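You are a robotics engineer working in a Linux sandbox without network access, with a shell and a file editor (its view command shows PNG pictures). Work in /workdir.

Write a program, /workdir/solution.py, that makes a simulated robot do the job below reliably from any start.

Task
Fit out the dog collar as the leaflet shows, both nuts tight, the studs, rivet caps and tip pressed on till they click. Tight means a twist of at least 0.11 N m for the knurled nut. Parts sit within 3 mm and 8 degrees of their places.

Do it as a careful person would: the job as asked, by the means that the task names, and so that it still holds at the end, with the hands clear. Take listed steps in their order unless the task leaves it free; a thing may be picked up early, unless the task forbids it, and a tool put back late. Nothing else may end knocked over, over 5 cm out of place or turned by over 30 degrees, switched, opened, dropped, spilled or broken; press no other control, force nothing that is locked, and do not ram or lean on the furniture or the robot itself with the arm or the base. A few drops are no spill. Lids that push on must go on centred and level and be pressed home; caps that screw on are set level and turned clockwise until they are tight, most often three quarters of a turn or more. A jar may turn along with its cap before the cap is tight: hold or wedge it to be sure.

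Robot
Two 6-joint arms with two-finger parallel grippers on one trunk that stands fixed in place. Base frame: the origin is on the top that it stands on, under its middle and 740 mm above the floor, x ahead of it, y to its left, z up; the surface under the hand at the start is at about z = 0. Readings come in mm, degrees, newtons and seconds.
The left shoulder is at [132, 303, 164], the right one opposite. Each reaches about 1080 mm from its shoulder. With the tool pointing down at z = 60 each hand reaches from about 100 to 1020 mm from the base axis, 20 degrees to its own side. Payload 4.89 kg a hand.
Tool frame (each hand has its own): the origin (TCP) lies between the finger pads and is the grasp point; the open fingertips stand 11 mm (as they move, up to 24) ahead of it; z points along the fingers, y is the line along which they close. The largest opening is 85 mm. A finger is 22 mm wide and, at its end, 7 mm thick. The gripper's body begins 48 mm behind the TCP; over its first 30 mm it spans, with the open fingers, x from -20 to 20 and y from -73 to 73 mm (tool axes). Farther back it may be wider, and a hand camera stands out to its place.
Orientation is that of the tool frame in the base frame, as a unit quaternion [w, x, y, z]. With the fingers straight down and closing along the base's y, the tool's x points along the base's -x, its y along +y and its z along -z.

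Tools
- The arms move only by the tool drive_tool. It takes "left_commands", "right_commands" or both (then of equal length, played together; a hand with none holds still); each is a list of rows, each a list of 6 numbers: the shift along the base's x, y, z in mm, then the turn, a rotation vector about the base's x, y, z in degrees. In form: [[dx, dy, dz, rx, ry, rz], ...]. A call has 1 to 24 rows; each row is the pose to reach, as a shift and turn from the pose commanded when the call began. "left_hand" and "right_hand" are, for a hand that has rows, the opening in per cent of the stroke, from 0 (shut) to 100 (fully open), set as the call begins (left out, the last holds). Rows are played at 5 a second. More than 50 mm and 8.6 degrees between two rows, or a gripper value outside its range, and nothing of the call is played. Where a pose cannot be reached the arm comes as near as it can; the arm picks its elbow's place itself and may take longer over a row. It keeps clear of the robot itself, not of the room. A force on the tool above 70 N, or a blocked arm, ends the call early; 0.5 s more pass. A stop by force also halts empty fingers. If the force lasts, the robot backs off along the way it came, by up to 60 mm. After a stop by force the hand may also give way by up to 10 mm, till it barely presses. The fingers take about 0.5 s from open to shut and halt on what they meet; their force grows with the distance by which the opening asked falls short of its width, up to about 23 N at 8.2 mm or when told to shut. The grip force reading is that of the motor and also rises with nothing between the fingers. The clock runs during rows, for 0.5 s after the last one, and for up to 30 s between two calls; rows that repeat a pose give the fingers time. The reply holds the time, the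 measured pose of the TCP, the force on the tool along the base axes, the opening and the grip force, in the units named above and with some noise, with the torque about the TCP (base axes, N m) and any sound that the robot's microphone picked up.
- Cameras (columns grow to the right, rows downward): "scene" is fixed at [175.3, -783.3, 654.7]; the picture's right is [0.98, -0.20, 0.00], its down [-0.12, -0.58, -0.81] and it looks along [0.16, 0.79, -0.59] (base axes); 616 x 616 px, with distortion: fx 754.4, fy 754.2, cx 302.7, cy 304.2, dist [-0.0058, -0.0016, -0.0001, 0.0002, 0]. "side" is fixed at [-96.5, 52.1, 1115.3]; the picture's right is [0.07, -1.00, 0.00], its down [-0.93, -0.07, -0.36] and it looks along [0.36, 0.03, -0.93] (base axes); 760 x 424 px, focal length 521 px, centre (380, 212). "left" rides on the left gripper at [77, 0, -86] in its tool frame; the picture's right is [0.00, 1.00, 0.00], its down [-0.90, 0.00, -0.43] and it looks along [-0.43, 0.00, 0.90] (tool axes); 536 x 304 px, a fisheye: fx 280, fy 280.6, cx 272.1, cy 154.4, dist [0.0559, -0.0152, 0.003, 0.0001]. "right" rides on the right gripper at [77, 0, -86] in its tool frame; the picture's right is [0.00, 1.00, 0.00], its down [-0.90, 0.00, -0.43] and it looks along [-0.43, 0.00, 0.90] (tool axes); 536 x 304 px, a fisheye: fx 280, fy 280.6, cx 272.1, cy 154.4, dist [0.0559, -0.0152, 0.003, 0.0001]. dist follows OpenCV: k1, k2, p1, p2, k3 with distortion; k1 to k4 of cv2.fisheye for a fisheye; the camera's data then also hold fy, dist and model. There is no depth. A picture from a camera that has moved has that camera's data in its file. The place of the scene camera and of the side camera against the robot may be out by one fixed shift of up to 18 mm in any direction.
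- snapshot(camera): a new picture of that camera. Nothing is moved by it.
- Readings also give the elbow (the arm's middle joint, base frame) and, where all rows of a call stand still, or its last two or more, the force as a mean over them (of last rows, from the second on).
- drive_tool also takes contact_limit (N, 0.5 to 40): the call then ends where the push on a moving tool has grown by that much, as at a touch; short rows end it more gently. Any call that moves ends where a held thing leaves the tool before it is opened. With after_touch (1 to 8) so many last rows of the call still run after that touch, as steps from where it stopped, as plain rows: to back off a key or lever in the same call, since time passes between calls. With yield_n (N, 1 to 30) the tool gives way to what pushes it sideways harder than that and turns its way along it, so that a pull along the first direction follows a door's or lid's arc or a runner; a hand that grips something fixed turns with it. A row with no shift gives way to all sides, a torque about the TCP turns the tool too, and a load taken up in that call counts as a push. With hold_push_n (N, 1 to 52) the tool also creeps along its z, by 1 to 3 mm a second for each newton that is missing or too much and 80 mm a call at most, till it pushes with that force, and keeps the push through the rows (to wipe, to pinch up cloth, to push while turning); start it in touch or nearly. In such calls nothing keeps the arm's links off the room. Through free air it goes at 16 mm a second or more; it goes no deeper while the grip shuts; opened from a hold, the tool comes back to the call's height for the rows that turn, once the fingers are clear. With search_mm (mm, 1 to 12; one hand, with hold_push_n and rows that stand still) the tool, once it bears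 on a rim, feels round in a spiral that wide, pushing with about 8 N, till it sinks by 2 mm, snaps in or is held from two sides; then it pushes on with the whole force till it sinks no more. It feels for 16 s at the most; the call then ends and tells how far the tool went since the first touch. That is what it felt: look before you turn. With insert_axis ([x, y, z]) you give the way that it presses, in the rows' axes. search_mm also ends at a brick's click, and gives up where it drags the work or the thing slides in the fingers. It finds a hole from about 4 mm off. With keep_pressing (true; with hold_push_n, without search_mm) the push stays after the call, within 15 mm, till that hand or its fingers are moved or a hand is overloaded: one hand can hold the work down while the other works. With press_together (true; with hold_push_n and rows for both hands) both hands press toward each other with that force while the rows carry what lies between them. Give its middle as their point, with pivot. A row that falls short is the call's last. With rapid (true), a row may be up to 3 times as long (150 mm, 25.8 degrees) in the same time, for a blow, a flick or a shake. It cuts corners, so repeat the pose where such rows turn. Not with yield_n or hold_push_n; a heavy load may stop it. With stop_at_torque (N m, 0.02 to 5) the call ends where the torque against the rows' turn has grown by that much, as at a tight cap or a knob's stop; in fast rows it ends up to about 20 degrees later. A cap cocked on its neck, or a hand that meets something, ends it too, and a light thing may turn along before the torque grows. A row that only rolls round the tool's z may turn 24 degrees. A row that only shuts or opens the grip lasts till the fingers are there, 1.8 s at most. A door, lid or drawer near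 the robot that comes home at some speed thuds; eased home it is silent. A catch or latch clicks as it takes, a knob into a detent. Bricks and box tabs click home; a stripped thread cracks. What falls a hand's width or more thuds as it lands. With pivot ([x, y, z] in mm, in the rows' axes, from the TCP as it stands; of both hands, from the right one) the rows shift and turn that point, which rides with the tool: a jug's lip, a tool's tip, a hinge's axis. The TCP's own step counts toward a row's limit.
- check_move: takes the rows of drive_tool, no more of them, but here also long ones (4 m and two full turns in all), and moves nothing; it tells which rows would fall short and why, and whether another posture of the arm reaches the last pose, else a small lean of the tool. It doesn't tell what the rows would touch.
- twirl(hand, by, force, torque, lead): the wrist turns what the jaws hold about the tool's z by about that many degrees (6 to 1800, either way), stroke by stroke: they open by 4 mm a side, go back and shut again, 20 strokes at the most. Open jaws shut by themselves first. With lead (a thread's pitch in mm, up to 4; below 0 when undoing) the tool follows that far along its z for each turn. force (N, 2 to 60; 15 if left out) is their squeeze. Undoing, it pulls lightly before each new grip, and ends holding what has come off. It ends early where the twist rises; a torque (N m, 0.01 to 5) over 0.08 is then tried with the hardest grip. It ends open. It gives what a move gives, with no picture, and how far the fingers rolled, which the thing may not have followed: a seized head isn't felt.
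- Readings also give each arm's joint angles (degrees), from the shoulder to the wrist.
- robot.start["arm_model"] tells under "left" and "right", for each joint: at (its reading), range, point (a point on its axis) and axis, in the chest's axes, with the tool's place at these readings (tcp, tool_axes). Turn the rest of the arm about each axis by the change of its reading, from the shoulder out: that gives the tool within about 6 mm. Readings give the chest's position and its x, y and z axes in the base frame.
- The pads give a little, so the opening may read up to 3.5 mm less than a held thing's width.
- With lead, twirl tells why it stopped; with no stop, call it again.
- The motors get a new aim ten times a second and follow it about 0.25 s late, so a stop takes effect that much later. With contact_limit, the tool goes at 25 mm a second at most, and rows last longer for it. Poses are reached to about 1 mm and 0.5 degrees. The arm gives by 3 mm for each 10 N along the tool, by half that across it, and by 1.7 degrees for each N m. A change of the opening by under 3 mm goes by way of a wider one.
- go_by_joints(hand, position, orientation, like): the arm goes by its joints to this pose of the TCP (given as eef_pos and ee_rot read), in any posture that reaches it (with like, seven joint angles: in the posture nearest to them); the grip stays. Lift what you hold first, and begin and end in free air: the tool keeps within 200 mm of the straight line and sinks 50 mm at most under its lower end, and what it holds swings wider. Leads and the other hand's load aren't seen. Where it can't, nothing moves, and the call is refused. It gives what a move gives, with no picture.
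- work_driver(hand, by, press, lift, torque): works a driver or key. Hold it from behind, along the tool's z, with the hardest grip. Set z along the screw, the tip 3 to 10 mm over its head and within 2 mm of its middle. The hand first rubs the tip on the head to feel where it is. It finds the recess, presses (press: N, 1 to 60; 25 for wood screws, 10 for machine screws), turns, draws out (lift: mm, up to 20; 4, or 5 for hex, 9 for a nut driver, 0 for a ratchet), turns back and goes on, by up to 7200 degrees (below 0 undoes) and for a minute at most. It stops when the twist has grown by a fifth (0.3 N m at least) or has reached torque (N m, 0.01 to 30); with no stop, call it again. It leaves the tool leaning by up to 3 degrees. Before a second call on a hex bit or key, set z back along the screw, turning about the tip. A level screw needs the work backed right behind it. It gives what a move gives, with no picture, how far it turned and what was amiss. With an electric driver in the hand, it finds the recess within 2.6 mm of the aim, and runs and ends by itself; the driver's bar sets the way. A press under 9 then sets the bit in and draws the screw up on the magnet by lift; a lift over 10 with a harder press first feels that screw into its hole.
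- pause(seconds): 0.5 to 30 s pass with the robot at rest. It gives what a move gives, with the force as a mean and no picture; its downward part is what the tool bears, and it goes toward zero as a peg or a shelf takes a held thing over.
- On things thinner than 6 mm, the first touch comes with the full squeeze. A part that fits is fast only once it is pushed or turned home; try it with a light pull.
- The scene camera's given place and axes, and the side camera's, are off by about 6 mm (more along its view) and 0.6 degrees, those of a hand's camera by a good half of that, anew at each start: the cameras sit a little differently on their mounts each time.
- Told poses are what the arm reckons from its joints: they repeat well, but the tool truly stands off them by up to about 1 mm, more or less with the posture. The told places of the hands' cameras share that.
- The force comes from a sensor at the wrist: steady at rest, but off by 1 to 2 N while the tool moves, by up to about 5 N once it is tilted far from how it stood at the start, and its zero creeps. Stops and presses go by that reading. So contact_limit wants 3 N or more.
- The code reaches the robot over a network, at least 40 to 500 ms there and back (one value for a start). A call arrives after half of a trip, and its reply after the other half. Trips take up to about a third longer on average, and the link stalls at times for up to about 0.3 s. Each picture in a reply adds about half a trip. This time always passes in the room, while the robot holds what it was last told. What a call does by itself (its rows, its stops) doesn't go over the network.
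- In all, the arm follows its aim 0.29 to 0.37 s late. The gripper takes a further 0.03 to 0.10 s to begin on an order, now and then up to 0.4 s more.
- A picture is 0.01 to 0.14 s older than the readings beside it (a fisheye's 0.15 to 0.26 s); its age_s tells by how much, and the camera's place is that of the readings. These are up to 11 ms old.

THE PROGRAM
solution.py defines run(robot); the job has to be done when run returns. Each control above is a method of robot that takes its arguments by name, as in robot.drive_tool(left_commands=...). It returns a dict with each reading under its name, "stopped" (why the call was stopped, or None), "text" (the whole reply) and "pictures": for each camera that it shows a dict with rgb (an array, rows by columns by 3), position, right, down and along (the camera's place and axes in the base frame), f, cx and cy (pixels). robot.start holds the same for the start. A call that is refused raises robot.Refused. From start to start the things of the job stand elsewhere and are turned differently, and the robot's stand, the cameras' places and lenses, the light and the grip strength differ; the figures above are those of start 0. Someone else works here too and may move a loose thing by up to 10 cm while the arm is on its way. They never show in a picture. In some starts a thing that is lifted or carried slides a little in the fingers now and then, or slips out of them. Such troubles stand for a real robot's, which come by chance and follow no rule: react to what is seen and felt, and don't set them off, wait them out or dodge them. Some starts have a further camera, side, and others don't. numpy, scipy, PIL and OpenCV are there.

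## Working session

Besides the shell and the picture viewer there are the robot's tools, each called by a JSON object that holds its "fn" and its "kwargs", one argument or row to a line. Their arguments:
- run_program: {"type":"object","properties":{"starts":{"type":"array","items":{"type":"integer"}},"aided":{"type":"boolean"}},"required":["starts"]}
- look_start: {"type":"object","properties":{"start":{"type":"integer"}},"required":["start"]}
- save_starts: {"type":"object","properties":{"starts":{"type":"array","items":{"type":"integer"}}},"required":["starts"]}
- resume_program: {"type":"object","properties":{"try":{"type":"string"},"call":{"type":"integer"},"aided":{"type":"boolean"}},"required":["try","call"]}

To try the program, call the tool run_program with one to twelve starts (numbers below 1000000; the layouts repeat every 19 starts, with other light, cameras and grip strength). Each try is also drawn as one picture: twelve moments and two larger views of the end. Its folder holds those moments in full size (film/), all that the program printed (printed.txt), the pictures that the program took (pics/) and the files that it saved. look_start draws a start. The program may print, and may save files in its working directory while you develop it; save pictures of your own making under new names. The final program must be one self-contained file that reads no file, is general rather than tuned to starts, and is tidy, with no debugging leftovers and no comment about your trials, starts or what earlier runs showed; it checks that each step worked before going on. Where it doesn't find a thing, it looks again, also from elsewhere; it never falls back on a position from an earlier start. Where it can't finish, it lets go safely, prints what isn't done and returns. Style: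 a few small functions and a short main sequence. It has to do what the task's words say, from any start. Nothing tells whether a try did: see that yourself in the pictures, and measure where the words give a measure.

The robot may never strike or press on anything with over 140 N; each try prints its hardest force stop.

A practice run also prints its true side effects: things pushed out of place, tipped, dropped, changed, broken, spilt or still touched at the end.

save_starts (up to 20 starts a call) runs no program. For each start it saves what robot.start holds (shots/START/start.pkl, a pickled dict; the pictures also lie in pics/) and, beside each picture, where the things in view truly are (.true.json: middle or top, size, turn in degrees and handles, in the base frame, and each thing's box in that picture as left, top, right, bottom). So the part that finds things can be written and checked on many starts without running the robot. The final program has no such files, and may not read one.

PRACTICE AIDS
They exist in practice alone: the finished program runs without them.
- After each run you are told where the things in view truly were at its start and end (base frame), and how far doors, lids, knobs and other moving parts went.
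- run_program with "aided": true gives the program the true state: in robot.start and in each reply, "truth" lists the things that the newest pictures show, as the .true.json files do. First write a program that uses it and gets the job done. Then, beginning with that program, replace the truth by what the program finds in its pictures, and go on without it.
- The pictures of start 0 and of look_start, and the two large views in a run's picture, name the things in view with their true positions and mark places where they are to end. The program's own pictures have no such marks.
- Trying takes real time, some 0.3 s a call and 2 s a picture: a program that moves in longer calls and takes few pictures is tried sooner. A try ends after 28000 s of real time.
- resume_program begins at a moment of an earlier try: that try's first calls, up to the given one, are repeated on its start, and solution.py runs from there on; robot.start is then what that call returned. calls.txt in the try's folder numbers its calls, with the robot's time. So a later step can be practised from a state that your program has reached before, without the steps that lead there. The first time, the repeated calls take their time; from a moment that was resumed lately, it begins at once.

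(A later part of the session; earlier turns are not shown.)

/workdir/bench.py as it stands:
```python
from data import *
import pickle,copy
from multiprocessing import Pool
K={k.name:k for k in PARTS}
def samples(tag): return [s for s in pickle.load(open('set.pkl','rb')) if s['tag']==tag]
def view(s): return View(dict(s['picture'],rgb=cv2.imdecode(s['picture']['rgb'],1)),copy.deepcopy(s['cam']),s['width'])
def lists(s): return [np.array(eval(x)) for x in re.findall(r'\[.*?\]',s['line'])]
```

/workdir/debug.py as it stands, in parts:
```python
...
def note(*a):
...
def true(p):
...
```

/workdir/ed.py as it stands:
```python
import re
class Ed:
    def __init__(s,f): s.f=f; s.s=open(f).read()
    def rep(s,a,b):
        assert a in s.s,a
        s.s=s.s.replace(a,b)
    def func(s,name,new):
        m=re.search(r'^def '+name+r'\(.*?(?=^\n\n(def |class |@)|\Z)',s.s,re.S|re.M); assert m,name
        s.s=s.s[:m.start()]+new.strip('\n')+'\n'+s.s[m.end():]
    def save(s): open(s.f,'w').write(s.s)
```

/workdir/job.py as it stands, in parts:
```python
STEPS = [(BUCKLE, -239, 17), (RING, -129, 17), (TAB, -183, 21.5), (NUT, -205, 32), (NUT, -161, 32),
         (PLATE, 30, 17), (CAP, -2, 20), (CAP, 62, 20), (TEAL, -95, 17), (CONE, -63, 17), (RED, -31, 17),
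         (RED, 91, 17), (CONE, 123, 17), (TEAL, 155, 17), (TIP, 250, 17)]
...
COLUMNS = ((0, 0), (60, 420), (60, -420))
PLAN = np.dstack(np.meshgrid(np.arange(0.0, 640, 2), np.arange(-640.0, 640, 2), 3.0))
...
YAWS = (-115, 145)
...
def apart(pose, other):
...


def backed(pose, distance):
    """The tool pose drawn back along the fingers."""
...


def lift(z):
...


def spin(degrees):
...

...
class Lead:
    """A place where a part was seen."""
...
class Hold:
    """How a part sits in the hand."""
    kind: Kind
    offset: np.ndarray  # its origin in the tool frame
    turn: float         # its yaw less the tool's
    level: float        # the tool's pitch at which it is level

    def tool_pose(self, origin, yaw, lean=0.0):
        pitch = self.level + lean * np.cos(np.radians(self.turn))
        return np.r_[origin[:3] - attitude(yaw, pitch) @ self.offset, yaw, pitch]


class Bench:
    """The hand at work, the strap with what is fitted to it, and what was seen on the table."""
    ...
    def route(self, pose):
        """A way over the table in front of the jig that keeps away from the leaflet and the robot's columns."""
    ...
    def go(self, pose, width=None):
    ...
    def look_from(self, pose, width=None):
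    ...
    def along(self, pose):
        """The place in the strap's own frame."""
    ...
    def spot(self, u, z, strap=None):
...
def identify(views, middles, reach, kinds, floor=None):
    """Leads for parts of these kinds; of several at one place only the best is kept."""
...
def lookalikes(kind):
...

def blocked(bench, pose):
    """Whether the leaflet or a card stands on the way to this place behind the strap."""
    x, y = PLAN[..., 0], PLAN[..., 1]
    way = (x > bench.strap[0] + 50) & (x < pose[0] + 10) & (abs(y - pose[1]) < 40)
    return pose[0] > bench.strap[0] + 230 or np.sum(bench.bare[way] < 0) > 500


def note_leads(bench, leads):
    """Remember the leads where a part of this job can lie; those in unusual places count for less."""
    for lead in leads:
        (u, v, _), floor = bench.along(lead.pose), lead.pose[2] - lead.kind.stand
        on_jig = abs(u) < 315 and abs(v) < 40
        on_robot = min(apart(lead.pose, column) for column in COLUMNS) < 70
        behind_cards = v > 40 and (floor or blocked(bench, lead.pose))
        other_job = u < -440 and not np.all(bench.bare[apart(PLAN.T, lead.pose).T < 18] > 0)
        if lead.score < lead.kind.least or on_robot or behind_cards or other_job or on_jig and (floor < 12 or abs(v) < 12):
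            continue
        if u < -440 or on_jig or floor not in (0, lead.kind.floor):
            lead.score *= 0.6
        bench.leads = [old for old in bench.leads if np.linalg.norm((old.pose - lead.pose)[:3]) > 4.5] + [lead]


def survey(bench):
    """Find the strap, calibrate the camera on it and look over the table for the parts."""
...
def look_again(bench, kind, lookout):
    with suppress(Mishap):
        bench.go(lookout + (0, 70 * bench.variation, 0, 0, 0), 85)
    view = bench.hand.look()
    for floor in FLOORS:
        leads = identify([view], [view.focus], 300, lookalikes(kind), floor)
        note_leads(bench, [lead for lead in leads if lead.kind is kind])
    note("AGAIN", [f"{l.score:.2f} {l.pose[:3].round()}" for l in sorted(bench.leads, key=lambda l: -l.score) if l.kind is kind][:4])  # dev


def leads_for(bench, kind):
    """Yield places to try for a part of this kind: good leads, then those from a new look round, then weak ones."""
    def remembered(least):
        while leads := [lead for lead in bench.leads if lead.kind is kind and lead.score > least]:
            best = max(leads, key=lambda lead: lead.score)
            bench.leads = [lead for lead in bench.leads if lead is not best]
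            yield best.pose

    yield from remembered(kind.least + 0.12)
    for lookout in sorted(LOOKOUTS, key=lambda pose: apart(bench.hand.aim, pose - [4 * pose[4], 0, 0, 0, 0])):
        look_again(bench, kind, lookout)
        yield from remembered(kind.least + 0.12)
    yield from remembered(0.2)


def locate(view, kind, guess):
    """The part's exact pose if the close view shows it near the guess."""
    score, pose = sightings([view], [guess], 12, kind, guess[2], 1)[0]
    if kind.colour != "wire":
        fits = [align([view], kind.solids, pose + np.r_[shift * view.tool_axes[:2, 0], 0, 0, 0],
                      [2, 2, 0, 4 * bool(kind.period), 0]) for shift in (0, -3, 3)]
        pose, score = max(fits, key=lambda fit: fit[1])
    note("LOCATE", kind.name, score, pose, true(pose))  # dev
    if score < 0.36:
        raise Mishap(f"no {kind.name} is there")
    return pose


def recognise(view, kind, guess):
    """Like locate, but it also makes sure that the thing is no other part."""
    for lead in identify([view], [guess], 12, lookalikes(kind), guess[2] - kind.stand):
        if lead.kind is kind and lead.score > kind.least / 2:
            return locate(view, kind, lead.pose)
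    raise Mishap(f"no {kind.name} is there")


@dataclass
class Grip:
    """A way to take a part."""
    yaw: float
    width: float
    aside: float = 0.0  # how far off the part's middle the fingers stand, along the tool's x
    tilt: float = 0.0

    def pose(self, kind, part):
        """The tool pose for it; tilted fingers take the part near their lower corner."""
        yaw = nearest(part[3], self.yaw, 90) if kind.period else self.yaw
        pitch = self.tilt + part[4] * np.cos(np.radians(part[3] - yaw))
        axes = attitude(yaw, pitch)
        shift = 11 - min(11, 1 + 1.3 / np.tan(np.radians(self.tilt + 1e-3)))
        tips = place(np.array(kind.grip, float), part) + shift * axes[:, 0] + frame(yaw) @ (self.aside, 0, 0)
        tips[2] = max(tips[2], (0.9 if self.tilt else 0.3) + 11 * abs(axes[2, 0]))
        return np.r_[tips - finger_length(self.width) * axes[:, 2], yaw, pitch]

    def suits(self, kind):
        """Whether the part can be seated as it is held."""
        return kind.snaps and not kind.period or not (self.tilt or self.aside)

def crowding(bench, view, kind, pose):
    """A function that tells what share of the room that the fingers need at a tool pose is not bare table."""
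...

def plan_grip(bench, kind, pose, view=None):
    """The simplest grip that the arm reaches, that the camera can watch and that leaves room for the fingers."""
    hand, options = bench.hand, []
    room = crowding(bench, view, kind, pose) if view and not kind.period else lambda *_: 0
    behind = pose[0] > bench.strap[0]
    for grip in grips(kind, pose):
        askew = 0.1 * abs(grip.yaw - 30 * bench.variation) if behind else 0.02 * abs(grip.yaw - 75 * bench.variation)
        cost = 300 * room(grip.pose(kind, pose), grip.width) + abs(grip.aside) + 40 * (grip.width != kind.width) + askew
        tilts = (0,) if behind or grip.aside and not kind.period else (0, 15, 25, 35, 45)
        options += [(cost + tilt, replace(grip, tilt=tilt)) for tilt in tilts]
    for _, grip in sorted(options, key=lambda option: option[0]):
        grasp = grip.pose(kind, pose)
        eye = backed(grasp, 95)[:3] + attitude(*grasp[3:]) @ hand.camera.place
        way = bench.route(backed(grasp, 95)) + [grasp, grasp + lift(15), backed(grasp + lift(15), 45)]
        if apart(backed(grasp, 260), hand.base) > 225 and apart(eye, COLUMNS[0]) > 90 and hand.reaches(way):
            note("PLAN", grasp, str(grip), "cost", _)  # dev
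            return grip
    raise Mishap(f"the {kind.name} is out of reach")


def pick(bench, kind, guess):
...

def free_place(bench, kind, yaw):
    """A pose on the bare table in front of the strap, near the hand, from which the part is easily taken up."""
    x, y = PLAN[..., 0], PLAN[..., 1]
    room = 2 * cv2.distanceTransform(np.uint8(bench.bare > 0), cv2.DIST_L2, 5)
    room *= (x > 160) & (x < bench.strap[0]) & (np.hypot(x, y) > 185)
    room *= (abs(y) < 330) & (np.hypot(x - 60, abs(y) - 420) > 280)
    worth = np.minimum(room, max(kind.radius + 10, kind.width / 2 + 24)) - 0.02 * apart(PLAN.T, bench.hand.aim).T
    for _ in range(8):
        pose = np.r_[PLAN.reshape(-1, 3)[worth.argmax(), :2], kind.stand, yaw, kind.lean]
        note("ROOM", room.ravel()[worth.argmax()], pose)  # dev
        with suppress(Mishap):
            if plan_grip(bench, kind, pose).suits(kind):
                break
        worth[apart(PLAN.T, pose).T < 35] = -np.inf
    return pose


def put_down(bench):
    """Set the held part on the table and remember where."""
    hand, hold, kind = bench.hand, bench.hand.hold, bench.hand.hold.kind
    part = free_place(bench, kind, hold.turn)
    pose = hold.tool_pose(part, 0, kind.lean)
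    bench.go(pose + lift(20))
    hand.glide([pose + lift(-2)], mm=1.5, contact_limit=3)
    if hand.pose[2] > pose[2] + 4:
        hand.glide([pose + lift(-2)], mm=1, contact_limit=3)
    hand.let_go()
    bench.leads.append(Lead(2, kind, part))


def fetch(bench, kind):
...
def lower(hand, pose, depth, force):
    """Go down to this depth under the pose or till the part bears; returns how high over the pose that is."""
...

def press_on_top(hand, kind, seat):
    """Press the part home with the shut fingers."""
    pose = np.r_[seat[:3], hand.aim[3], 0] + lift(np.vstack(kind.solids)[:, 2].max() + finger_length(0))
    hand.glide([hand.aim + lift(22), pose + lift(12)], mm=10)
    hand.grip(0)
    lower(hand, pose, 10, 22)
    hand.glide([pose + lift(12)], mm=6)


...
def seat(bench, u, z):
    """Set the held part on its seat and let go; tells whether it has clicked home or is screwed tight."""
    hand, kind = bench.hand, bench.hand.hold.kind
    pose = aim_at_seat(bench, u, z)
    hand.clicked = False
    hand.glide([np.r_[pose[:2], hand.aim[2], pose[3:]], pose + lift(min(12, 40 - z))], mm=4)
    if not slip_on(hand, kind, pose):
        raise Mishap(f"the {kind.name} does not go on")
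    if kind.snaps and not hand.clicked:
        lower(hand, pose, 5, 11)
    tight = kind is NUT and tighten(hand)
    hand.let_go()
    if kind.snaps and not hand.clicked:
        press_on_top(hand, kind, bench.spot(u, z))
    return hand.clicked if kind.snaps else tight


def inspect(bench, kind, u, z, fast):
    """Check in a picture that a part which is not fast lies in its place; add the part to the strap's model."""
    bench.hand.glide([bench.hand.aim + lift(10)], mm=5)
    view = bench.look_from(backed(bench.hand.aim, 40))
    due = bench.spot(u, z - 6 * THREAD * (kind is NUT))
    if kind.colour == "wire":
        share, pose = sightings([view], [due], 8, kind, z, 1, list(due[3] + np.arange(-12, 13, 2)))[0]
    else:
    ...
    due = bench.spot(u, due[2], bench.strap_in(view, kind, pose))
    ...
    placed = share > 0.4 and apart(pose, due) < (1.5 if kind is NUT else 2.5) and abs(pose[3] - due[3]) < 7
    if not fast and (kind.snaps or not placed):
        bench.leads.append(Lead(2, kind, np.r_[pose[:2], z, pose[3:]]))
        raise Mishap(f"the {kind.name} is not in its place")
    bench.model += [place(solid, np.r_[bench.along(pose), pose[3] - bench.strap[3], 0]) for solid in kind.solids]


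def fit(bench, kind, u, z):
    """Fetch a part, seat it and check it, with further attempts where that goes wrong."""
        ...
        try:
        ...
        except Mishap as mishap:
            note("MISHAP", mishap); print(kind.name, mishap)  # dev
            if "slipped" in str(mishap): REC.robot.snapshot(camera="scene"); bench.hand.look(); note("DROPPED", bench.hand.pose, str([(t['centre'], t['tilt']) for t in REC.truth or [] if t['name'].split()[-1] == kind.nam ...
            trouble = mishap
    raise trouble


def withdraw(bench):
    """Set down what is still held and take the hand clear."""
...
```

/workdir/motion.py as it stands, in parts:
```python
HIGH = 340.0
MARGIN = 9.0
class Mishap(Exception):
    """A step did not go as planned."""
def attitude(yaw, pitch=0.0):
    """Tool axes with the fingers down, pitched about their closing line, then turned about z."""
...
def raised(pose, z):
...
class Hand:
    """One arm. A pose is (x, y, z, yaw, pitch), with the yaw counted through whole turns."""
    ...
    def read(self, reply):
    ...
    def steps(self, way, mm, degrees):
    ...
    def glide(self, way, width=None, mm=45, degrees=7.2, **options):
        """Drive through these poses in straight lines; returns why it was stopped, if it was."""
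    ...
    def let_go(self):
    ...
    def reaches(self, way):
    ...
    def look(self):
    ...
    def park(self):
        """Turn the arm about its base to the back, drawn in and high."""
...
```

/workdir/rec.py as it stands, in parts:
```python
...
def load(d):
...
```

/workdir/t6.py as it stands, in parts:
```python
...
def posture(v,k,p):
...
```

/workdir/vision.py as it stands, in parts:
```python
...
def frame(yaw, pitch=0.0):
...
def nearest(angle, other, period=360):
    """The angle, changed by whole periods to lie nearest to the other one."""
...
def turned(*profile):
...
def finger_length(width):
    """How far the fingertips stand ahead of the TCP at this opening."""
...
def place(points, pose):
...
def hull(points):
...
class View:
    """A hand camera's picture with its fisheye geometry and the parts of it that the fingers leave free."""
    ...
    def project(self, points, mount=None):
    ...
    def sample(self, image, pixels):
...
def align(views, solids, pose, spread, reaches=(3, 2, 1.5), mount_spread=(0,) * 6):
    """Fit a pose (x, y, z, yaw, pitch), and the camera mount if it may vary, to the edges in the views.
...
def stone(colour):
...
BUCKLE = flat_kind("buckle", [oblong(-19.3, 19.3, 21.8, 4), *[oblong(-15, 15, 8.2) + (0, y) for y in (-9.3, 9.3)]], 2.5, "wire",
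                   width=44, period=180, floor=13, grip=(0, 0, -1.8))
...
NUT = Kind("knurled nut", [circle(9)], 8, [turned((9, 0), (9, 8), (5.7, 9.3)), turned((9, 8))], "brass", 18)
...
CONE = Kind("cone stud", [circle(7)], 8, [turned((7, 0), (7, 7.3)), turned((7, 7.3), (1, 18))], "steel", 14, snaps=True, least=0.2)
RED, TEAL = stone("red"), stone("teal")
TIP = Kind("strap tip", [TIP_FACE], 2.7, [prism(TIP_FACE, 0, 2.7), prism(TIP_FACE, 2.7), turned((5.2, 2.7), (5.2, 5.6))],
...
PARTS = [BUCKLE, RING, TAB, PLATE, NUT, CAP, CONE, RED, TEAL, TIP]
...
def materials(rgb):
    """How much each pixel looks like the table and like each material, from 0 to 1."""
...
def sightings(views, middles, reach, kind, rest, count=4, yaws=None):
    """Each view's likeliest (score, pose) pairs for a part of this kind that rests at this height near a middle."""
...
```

View /workdir/v/a.png

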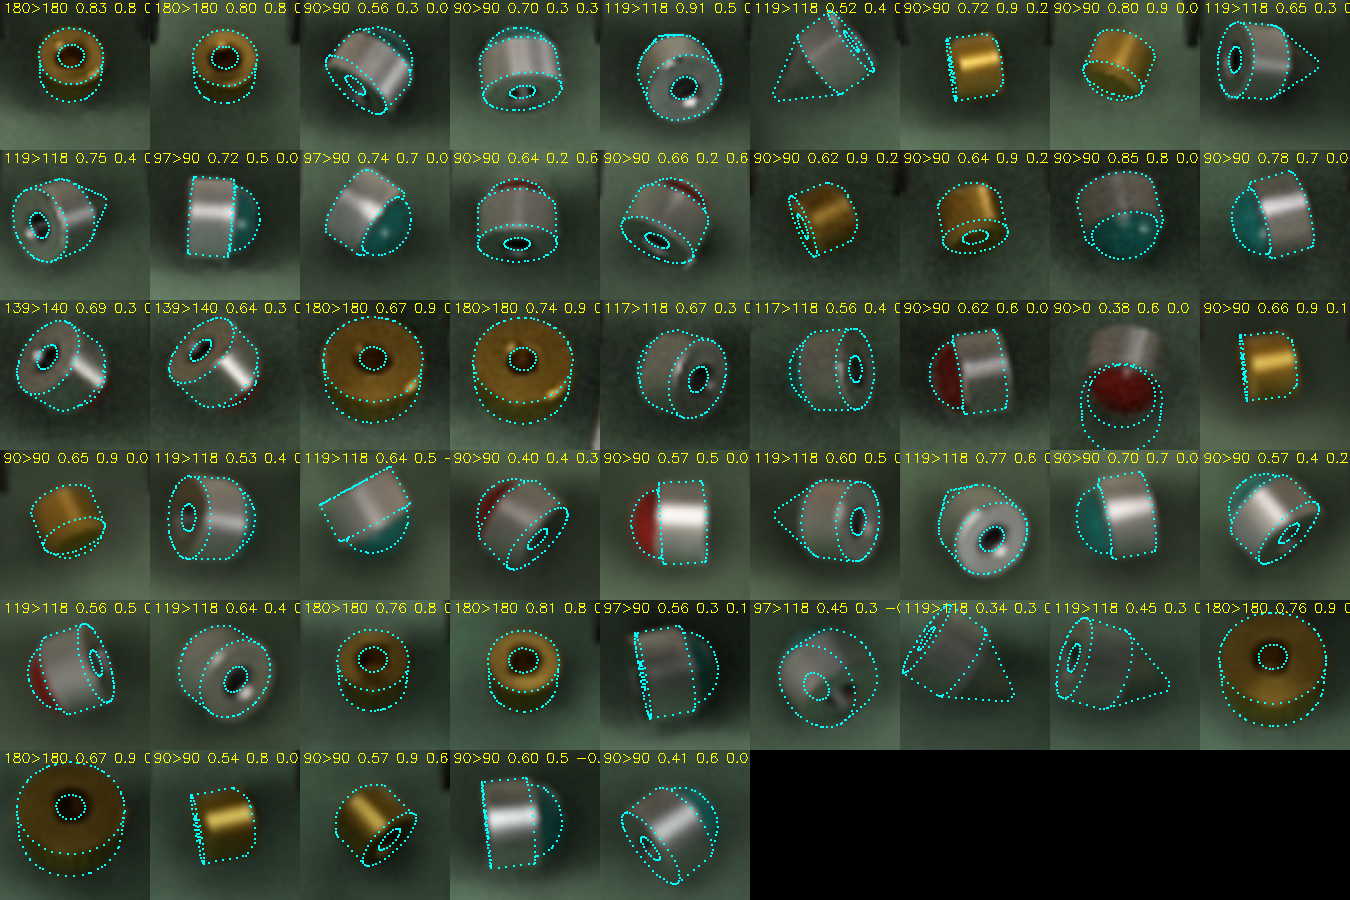

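```bash
cd /workdir
cat >> vision.py <<'E'


def tipped(kind, tilt, underside):
    """A round kind's solids as it lies tipped over toward x; seen from its underside it shows its socket."""
    solids = kind.solids[::-1] + [turned((kind.width / 2, 0)), turned((2.4, 0))] if underside else kind.solids
    solids = [(solid - (0, 0, 3.7)) @ frame(0, tilt).T for solid in solids]
    return [solid - (0, 0, np.vstack(solids)[:, 2].min()) for solid in solids]


def likeness(view, kind, solids, underside):
    """How well the picture's colours suit a round part's solids, and how dark its socket is if that shows."""
    painted = np.zeros(view.free.shape, np.float32)
    for number, solid in enumerate(solids):
        pixels, is_top = view.project(solid), number == (0 if underside else 1)
        cv2.fillConvexPoly(painted, np.int32(16 * pixels[hull(pixels)]), float(is_top or kind not in STONES), shift=4)
    column, row = np.int32(view.project(np.vstack(solids).mean(0)))
    window = np.s_[max(row - 35, 0):row + 35, max(column - 35, 0):column + 35]
    both = np.array([painted[window], view.materials[kind.colour][window]])
    overlap = (both.min(0).sum() + 10) / (both.max(0).sum() + 20)
    middle = solids[-1].mean(0)
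    socket, rim = (np.median(view.sample(view.rgb, view.project(middle + size * (solids[-1] - middle))[None]).sum(2)) + 20
                   for size in (0.5, 1.7))
    return 0.4 * overlap + 0.3 * underside * np.clip(np.log(rim / socket), -0.3, 0.6)


def postures(view, kind, guess, tilts):
    """Yield (score, share of clear outline, pose) for ways that a round part may lie; the pitch is its tilt."""
    for tilt, shift in product(tilts, (0, 3, -3, -6)):
        for yaw in range(0, 360, 30 if tilt % 180 else 360):
            underside = (view.eye - guess[:3]) @ frame(yaw, tilt)[:, 2] < 0
            solids = tipped(kind, tilt, underside)
            start = np.r_[guess[:2] + shift * view.tool_axes[:2, 0], guess[2], yaw, 0]
            pose, share = align([view], solids, start, [2.5, 2.5, 0, 15 * bool(tilt % 180), 0], (4, 3, 2, 1.5))
            score = share + likeness(view, kind, [place(solid, pose) for solid in solids], underside)
            yield score - 0.04 * bool(tilt), share, np.r_[pose[:4], tilt]
E
python3 - <<'E'
from ed import Ed
e=Ed('vision.py')
e.rep('RED, TEAL = stone("red"), stone("teal")','RED, TEAL = STONES = stone("red"), stone("teal")')
e.save()
e=Ed('job.py')
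e.rep('''    level: float        # the tool's pitch at which it is level
''','''    level: float        # the tool's pitch at which it is level, or as near to that as the hand can lean
    tumbled: bool
''')
e.rep('''        leads = identify([view], [view.focus], 300, lookalikes(kind), floor)
        note_leads(bench, [lead for lead in leads if lead.kind is kind])
''','''        leads = identify([view], [view.focus], 300, lookalikes(kind), floor)
        note_leads(bench, [lead for lead in leads if lead.kind in guises(kind)])
''')
e.rep('''def blocked(bench''','''def guises(kind):
    """What a part may be taken for: a stone that has tumbled shows mostly steel."""
    return [kind, CONE] if kind in STONES else [kind]


def blocked(bench''')
e.rep('''    yield from remembered(0.2)
''','''    doubtful = [lead for lead in bench.leads if lead.kind in guises(kind) and lead.score > 0.2]
    for lead in sorted(doubtful, key=lambda lead: -lead.score):
        yield lead.pose
        yield from remembered(1)
''')
e.rep('''on_jig and (floor < 12 or abs(v) < 12):''','''on_jig and (floor < 12 or fitted):''')
e.rep('''        on_robot = min(''','''        fitted = abs(v) < 12 and any(abs(u - seat) < 12 for _, seat, _ in STEPS)
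        on_robot = min(''')
e.func('locate','''
def locate(view, kind, guess):
    """The pose of a part that lies the right way up near the guess, and how well the view bears it out."""
    score, pose = sightings([view], [guess], 12, kind, guess[2], 1)[0]
    if kind.colour == "wire":
        return pose, score
    fits = [align([view], kind.solids, pose + np.r_[shift * view.tool_axes[:2, 0], 0, 0, 0],
                  [2, 2, 0, 4 * bool(kind.period), 0]) for shift in (0, -3, 3)]
    return max(fits, key=lambda fit: fit[1])
''')
e.func('recognise','''
def recognise(view, kind, guess):
    """The rough pose of the thing near the guess, unless it looks more like another part."""
    for lead in identify([view], [guess], 12, lookalikes(kind), guess[2] - kind.stand):
        if lead.kind in guises(kind) and lead.score > lead.kind.least / 2:
            pose, share = locate(view, lead.kind, lead.pose)
            note("LOCATE", kind.name, share, pose, true(pose))  # dev
            return pose
    raise Mishap(f"no {kind.name} is there")


def examine(view, kind, rough):
    """The part's exact pose from close up; the pitch of a round part that has tumbled is its tilt."""
    if kind.period:
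        pose, share = locate(view, kind, rough)
    else:
        _, middle = max((sightings([view], [rough], 12, guise, rough[2], 1)[0] for guise in guises(kind)), key=lambda seen: seen[0])
        score, share, pose = max(postures(view, kind, middle, (0, 90, 118, 140, 180)), key=lambda fit: fit[0])
        if pose[4] and kind in STONES and max(fit[0] for fit in postures(view, CONE, middle, (0,))) > score:
            share = 0
    note("LOCATE", kind.name, share, pose, true(pose))  # dev
    if share < 0.36 or apart(rough, pose) > 2.5 and not tumbled(pose):
        raise Mishap(f"no {kind.name} is there")
    return pose


def tumbled(pose):
    return pose[4] > 45
''')
e.rep('''        yaw = nearest(part[3], self.yaw, 90) if kind.period else self.yaw
''','''        part = part if kind.period else np.r_[part[:3], 0, 0]
        yaw = nearest(part[3], self.yaw, 90) if kind.period else self.yaw
''')
e.rep('''shift = 11 - min(11, 1 + 1.3 / np.tan(np.radians(self.tilt + 1e-3)))''','''shift = np.sign(self.tilt) * max(0, 10 - 1.3 / np.tan(np.radians(abs(self.tilt) + 1e-3)))''')
e.func('grips','''
def grips(kind, pose, tilts):
    """The grips for a part: round ones also off their middle, the buckle also crosswise beside its rest."""
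    if kind.period:
        options = [Grip(pose[3] + turn, kind.width, 0, tilt) for turn in range(-540, 361, 180) for tilt in tilts]
        if kind is BUCKLE:
            options += [Grip(grip.yaw + 90, np.ptp(kind.face[0][:, 0]), 15, grip.tilt) for grip in options]
    else:
        ways = [(0, tilt) for tilt in tilts] + [(aside, 0) for aside in (4, -4, 7, -7)]
        options = [Grip(yaw, kind.width + 8 * tumbled(pose), *way) for yaw in range(-105, YAWS[1], 15) for way in ways]
        if tumbled(pose) and len(tilts) > 1:
            turns = range(-540, 541, 30 if pose[4] == 180 else 360)
            options += [Grip(pose[3] + turn, kind.width, 0, tilt) for turn in turns for tilt in (-25, 0, 15)]
    return [grip for grip in options if YAWS[0] <= grip.yaw <= YAWS[1]]
''')
e.func('plan_grip','''
def plan_grip(bench, kind, pose, view=None):
    """The simplest grip that the arm reaches, that the camera can watch and that leaves room for the fingers."""
    hand, behind = bench.hand, pose[0] > bench.strap[0]
    room = crowding(bench, view, kind, pose) if view and not kind.period else lambda *_: 0

    def cost(grip):
        askew = 0.1 * abs(grip.yaw - 30 * bench.variation) if behind else 0.02 * abs(grip.yaw - 75 * bench.variation)
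        crowded = 300 * room(replace(grip, tilt=0).pose(kind, pose), grip.width)
        return crowded + askew + grip.tilt + abs(grip.aside) + 40 * (grip.width != kind.width)

    for grip in sorted(grips(kind, pose, (0,) if behind else (0, 15, 25, 35, 45)), key=cost):
        grasp = grip.pose(kind, pose)
        eye = backed(grasp, 95)[:3] + attitude(*grasp[3:]) @ hand.camera.place
        way = bench.route(backed(grasp, 95)) + [grasp, grasp + lift(15), backed(grasp + lift(15), 45)]
        if apart(backed(grasp, 260), hand.base) > 225 and apart(eye, COLUMNS[0]) > 90 and hand.reaches(way):
            note("PLAN", grasp, f"w{grip.width} a{grip.aside} t{grip.tilt} cost", cost(grip))  # dev
            return grip
    raise Mishap(f"the {kind.name} is out of reach")
''')
e.func('pick','''
def approach(bench, kind, guess):
    """Bring the open fingers over the part near the guess, looking twice; returns its pose and a grip for it."""
    hand = bench.hand
    hand.grip(kind.width + MARGIN)
    view = bench.look_from(backed(plan_grip(bench, kind, guess).pose(kind, guess), 95))
    rough = recognise(view, kind, guess)
    grip = plan_grip(bench, kind, rough, view)
    bench.go(backed(grip.pose(kind, rough), 95), grip.width + MARGIN)
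    hand.glide([backed(grip.pose(kind, rough), 28)], mm=5, contact_limit=8)
    pose = examine(hand.look(), kind, rough)
    if tumbled(pose):
        grip = plan_grip(bench, kind, pose, view)
        bench.go(backed(grip.pose(kind, pose), 40), grip.width + MARGIN)
    return pose, grip


def hold_of(hand, kind, pose, grip):
    """How the part sits in this grip; leaning the hand can right a tumbled one whose top faces the camera."""
    offset = (pose[:3] + (0, 0, 7 * tumbled(pose)) - hand.pose[:3]) @ hand.axes * (1, 0, 1)
    turn = nearest(pose[3] - grip.pose(kind, pose)[3], 0) if kind.period or tumbled(pose) else 0
    if tumbled(pose) and grip.width == kind.width:
        return Hold(kind, offset, 180, 52, True)
    return Hold(kind, offset, turn, grip.tilt, tumbled(pose))


def pick(bench, kind, guess):
    """Take up the part near the guess; tells whether it can be seated in that grip."""
    hand = bench.hand
    pose, grip = approach(bench, kind, guess)
    grasp = grip.pose(kind, pose)
    hand.glide([backed(grasp, 24), backed(grasp, 4), grasp], mm=4, contact_limit=5)
    hindered = hand.pose[2] > grasp[2] + 2
    hand.glide([backed(hand.aim, 2 * hindered)])
    hand.grip(0)
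    hand.hold = hold_of(hand, kind, pose, grip)
    exact = -3.5 < hand.width - grip.width < 1.5 and not hindered and not tumbled(pose)
    if hand.width < max(7, 0.6 * kind.width) or hand.glide([hand.aim + lift(15)], mm=5, contact_limit=8):
        hand.let_go()
        if hindered and kind.period and abs(bench.along(pose)[1]) > 38:
            drag_clear(bench, kind, pose)
        raise Mishap(f"the {kind.name} was missed")
    return exact and grip.suits(kind)


def open_table(bench):
    """For each place of the plan, how far the bare table reaches round it."""
    return 2 * cv2.distanceTransform(np.uint8(bench.bare > 0), cv2.DIST_L2, 5)


def drag_clear(bench, kind, pose):
    """Draw a flat part that the fingers cannot get round to where the table is more open."""
    hand = bench.hand
    goal = PLAN.reshape(-1, 3)[np.argmax(open_table(bench) * (apart(PLAN.T, pose).T < 30)), :2]
    top = np.r_[pose[:2], finger_length(0), hand.aim[3], 0]
    bench.go(top + lift(35))
    hand.grip(0)
    lower(hand, top, 0, 3)
    hand.glide([np.r_[goal, hand.aim[2:]]], mm=3, hold_push_n=3)
    hand.glide([hand.aim + lift(25)], mm=10)
    note("DRAGGED", pose, goal)  # dev
    bench.leads.append(Lead(2, kind, np.r_[goal, kind.stand, pose[3], kind.lean]))
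''')
e.func('free_place','''
def free_place(bench, hold):
    """A pose on the bare table in front of the strap, near the hand, from which the held part is easily taken up."""
    kind, x, y = hold.kind, PLAN[..., 0], PLAN[..., 1]
    room = open_table(bench) * (x > 160) * (x < bench.strap[0]) * (np.hypot(x, y) > 185)
    room *= (abs(y) < 330) & (np.hypot(x - 60, abs(y) - 420) > 280)
    needed = max(kind.radius + 10, kind.width / 2 + 24, 50 * hold.tumbled)
    worth = np.minimum(room, needed) - 0.02 * apart(PLAN.T, bench.hand.aim).T
    for _ in range(8):
        pose = np.r_[PLAN.reshape(-1, 3)[worth.argmax(), :2], kind.stand, hold.turn, kind.lean]
        note("ROOM", room.ravel()[worth.argmax()], pose)  # dev
        with suppress(Mishap):
            if plan_grip(bench, kind, pose).suits(kind):
                break
        worth[apart(PLAN.T, pose).T < 35] = -np.inf
    return pose
''')
e.func('put_down','''
def put_down(bench):
    """Set the held part on the table, a tumbled one with its top toward the robot, and remember where."""
    hand, hold, kind = bench.hand, bench.hand.hold, bench.hand.hold.kind
    part = free_place(bench, hold)
    yaw = np.clip(nearest(180 - hold.turn, 15), *YAWS) * hold.tumbled
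    pose = hold.tool_pose(part + lift(7 * hold.tumbled), yaw, kind.lean)
    bench.go(pose + lift(22))
    if lower(hand, pose, 2, 3) > 4:
        lower(hand, pose, 2, 3)
    hand.let_go()
    bench.leads.append(Lead(2, kind, part))
''')
e.rep('''    if not fast and (kind.snaps or not placed):
        bench.leads.append(Lead(2, kind, np.r_[pose[:2], z, pose[3:]]))
        raise Mishap(f"the {kind.name} is not in its place")
''','''    if not fast and not placed:
        bench.leads.append(Lead(2, kind, np.r_[pose[:2], z, pose[3:]]))
        raise Mishap(f"the {kind.name} is not in its place")
    if kind.snaps and not fast:
        print(f"The {kind.name} is in its place, but no click was heard.")
''')
e.rep('''    if kind.snaps and not hand.clicked:
        press_on_top(hand, kind, bench.spot(u, z))
''','''    for force in (22, 35):
        if kind.snaps and not hand.clicked:
            press_on_top(hand, kind, bench.spot(u, z), force)
''')
e.rep("def press_on_top(hand, kind, seat):","def press_on_top(hand, kind, seat, force):")
e.rep("lower(hand, pose, 10, 22)","lower(hand, pose, force / 2, force)")
e.save()
E
cat > drops.py <<'E'
_aim = aim_at_seat
_rng = None
_done = set()
def aim_at_seat(bench, u, z):
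    global _rng
    hand = bench.hand; hold, kind = hand.hold, hand.hold.kind
    if _rng is None: _rng = np.random.default_rng(int(abs(bench.strap[0] * 1e5)))
    if u not in _done and (_done.add(u) or _rng.random() < 0.6):
        yaw = nearest(bench.strap[3] - hold.turn, 0) if kind.period else 135 if kind is NUT else 90
        way = hand.steps(bench.route(hold.tool_pose(bench.spot(u, 42), yaw)), 45, 7.2)
        k = _rng.integers(2, len(way))
        if not kind.period and _rng.random() < 0.5: way[k] = way[k] + (0, 0, 6, 0, _rng.uniform(35, 60) - way[k][4])
        hand.glide(way[:k + 1]); hand.let_go(); hand.glide([hand.aim])
        raise Mishap("slipped on purpose")
    return _aim(bench, u, z)
def tighten(hand):
    return bool(hand.glide([hand.aim - spin(250)], degrees=23)) or True
def run(robot):
    bench = Bench(Hand(robot, "right"))
    Hand(robot, "left").park(); bench.hand.glide([raised(bench.hand.aim, HIGH)]); survey(bench)
    global ATTEMPTS
    ATTEMPTS = 4
    for step in STEPS:
        try: fit(bench, *step)
        except Mishap as m:
            note("GAVE UP", step[0].name, m); print("GAVE UP", step[0].name)
            with suppress(Mishap):
                if bench.hand.hold: put_down(bench)
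    withdraw(bench)
E
sed -i 's/note("MISHAP", mishap); print(kind.name, mishap)  # dev/note("MISHAP", mishap)  # dev/' job.py
python3 - <<'E'
from ed import Ed
e=Ed('job.py')
import re
old=[l for l in e.s.split('\n') if 'if "slipped" in str(mishap)' in l][0]
e.rep(old,'''            if "slipped" in str(mishap): dropped(bench, kind)  # dev''')
e.save()
open('debug.py','a').write('''def dropped(bench, kind):
    bench.hand.look(); T = list(REC.truth or []); T += REC.robot.snapshot(camera="scene").get("truth") or []
    T = [t for t in T if t['name'].split()[-1] == kind.name.split()[-1]]
    t = min(T, key=lambda t: apart(t['centre'], bench.hand.pose)) if T else dict(centre=[0, 0, 0], tilt=-1)
    note("DROPPED", kind.name, bench.hand.pose[:3], t['centre'], "tilt", t['tilt'], "uv", bench.along(np.array(t['centre']))[:2].round())
''')
E
./build.sh vision.py motion.py job.py drops.py debug.py
cat > t8.py <<'E'
from bench import *
exec(open('solution.py').read().split('_aim = aim_at_seat')[0]); note=lambda *a:0; true=lambda p:0
K={k.name:k for k in PARTS}
def one(a):
    s,name=a; k=K[name]
    v=View(dict(s['picture'],rgb=cv2.imdecode(s['picture']['rgb'],1)),copy.deepcopy(s['cam']),s['width'])
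    try: p=examine(v,k,np.r_[s['centre'][:2],max(0,s['foot'][0])*(s['tilt']<5),0,0.]); return name,s['kind'],s['tilt'],p[4],apart(p,s['centre'])
    except Mishap: return name,s['kind'],s['tilt'],-1,0
S=[s for s in pickle.load(open('set_lying.pkl','rb')) if re.match(r'LOCATE [a-z ]+ 0.5 ',s['line']) and s['tilt']>50 and s['picture']['position'][2]<170]
U=[s for s in samples('LOCATE') if not K[s['kind']].period and s['tilt']<5 and s['picture']['position'][2]<170 and s['tname']!='blank spacer']
J=[(s,s['kind']) for s in S+U[1::2]]+[(s,'teal stud') for s in U if s['kind']=='cone stud'][::3]
R=Pool(2).map(one,J)
import collections
print(collections.Counter((r[0][:4],r[1][:4],r[2]>50,int(r[3])) for r in R)); print(np.percentile([r[4] for r in R if r[3]==0],[50,95,100]))
E
time python3 t8.py
```

```text
1127 /workdir/solution.py
Counter({('knur', 'knur', False, 0): 43, ('rive', 'rive', False, 0): 42, ('teal', 'teal', False, 0): 39, ('red ', 'red ', False, 0): 38, ('cone', 'cone', False, 0): 34, ('teal', 'cone', False, -1): 24, ('teal', 'teal', True, 90): 9, ('rive', 'rive', True, 90): 8, ('cone', 'cone', True, 118): 7, ('red ', 'red ', True, 90): 5, ('rive', 'rive', True, 180): 4, ('knur', 'knur', True, 180): 4, ('teal', 'teal', True, 118): 4, ('teal', 'teal', True, -1): 3, ('red ', 'red ', True, 140): 2, ('red ', 'red ', True, 118): 2, ('red ', 'red ', True, -1): 1, ('cone', 'cone', True, -1): 1})
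[0.72 1.48 1.99]
real	2m30.531s
user	4m56.155s
sys	0m0.867s
```

```bash
cd /workdir && ls && wc -l vision.py motion.py job.py debug.py drops.py
```

```text
__pycache__
ba.pkl
ba.py
ba2.pkl
base.py
bench.py
build.sh
cam.py
data.py
debug.py
drops.py
ed.py
exp1.py
exp2.py
explore1.py
explore10.py
explore2.py
explore3.py
explore4.py
explore5.py
explore6.py
explore7.py
explore8.py
explore9.py
job.py
job_v1.py
job_v2.py
job_v3.py
mkset.py
motion.py
motion_v2.py
motion_v3.py
mounts.pkl
pics
post.pkl
rec.py
runs
set.pkl
set_lying.pkl
shapefit.py
shots
solution.py
start0
summ.py
t1.py
t2.py
t3.py
t4.py
t5.py
t6.py
t7.py
t8.py
t_cal.py
t_cam.py
t_close.py
t_close2.py
t_close3.py
t_find.py
t_held.py
t_id.py
t_lay.py
t_mem.py
t_parts.py
t_room.py
t_show.py
t_show2.py
t_strap.py
t_strap2.py
t_survey.py
t_w.py
t_wire.py
t_wire2.py
tile.py
v
vision.py
vision_v2.py
vision_v3.py
vt.py
  364 vision.py
   99 motion.py
  592 job.py
   44 debug.py
   29 drops.py
 1128 total
```

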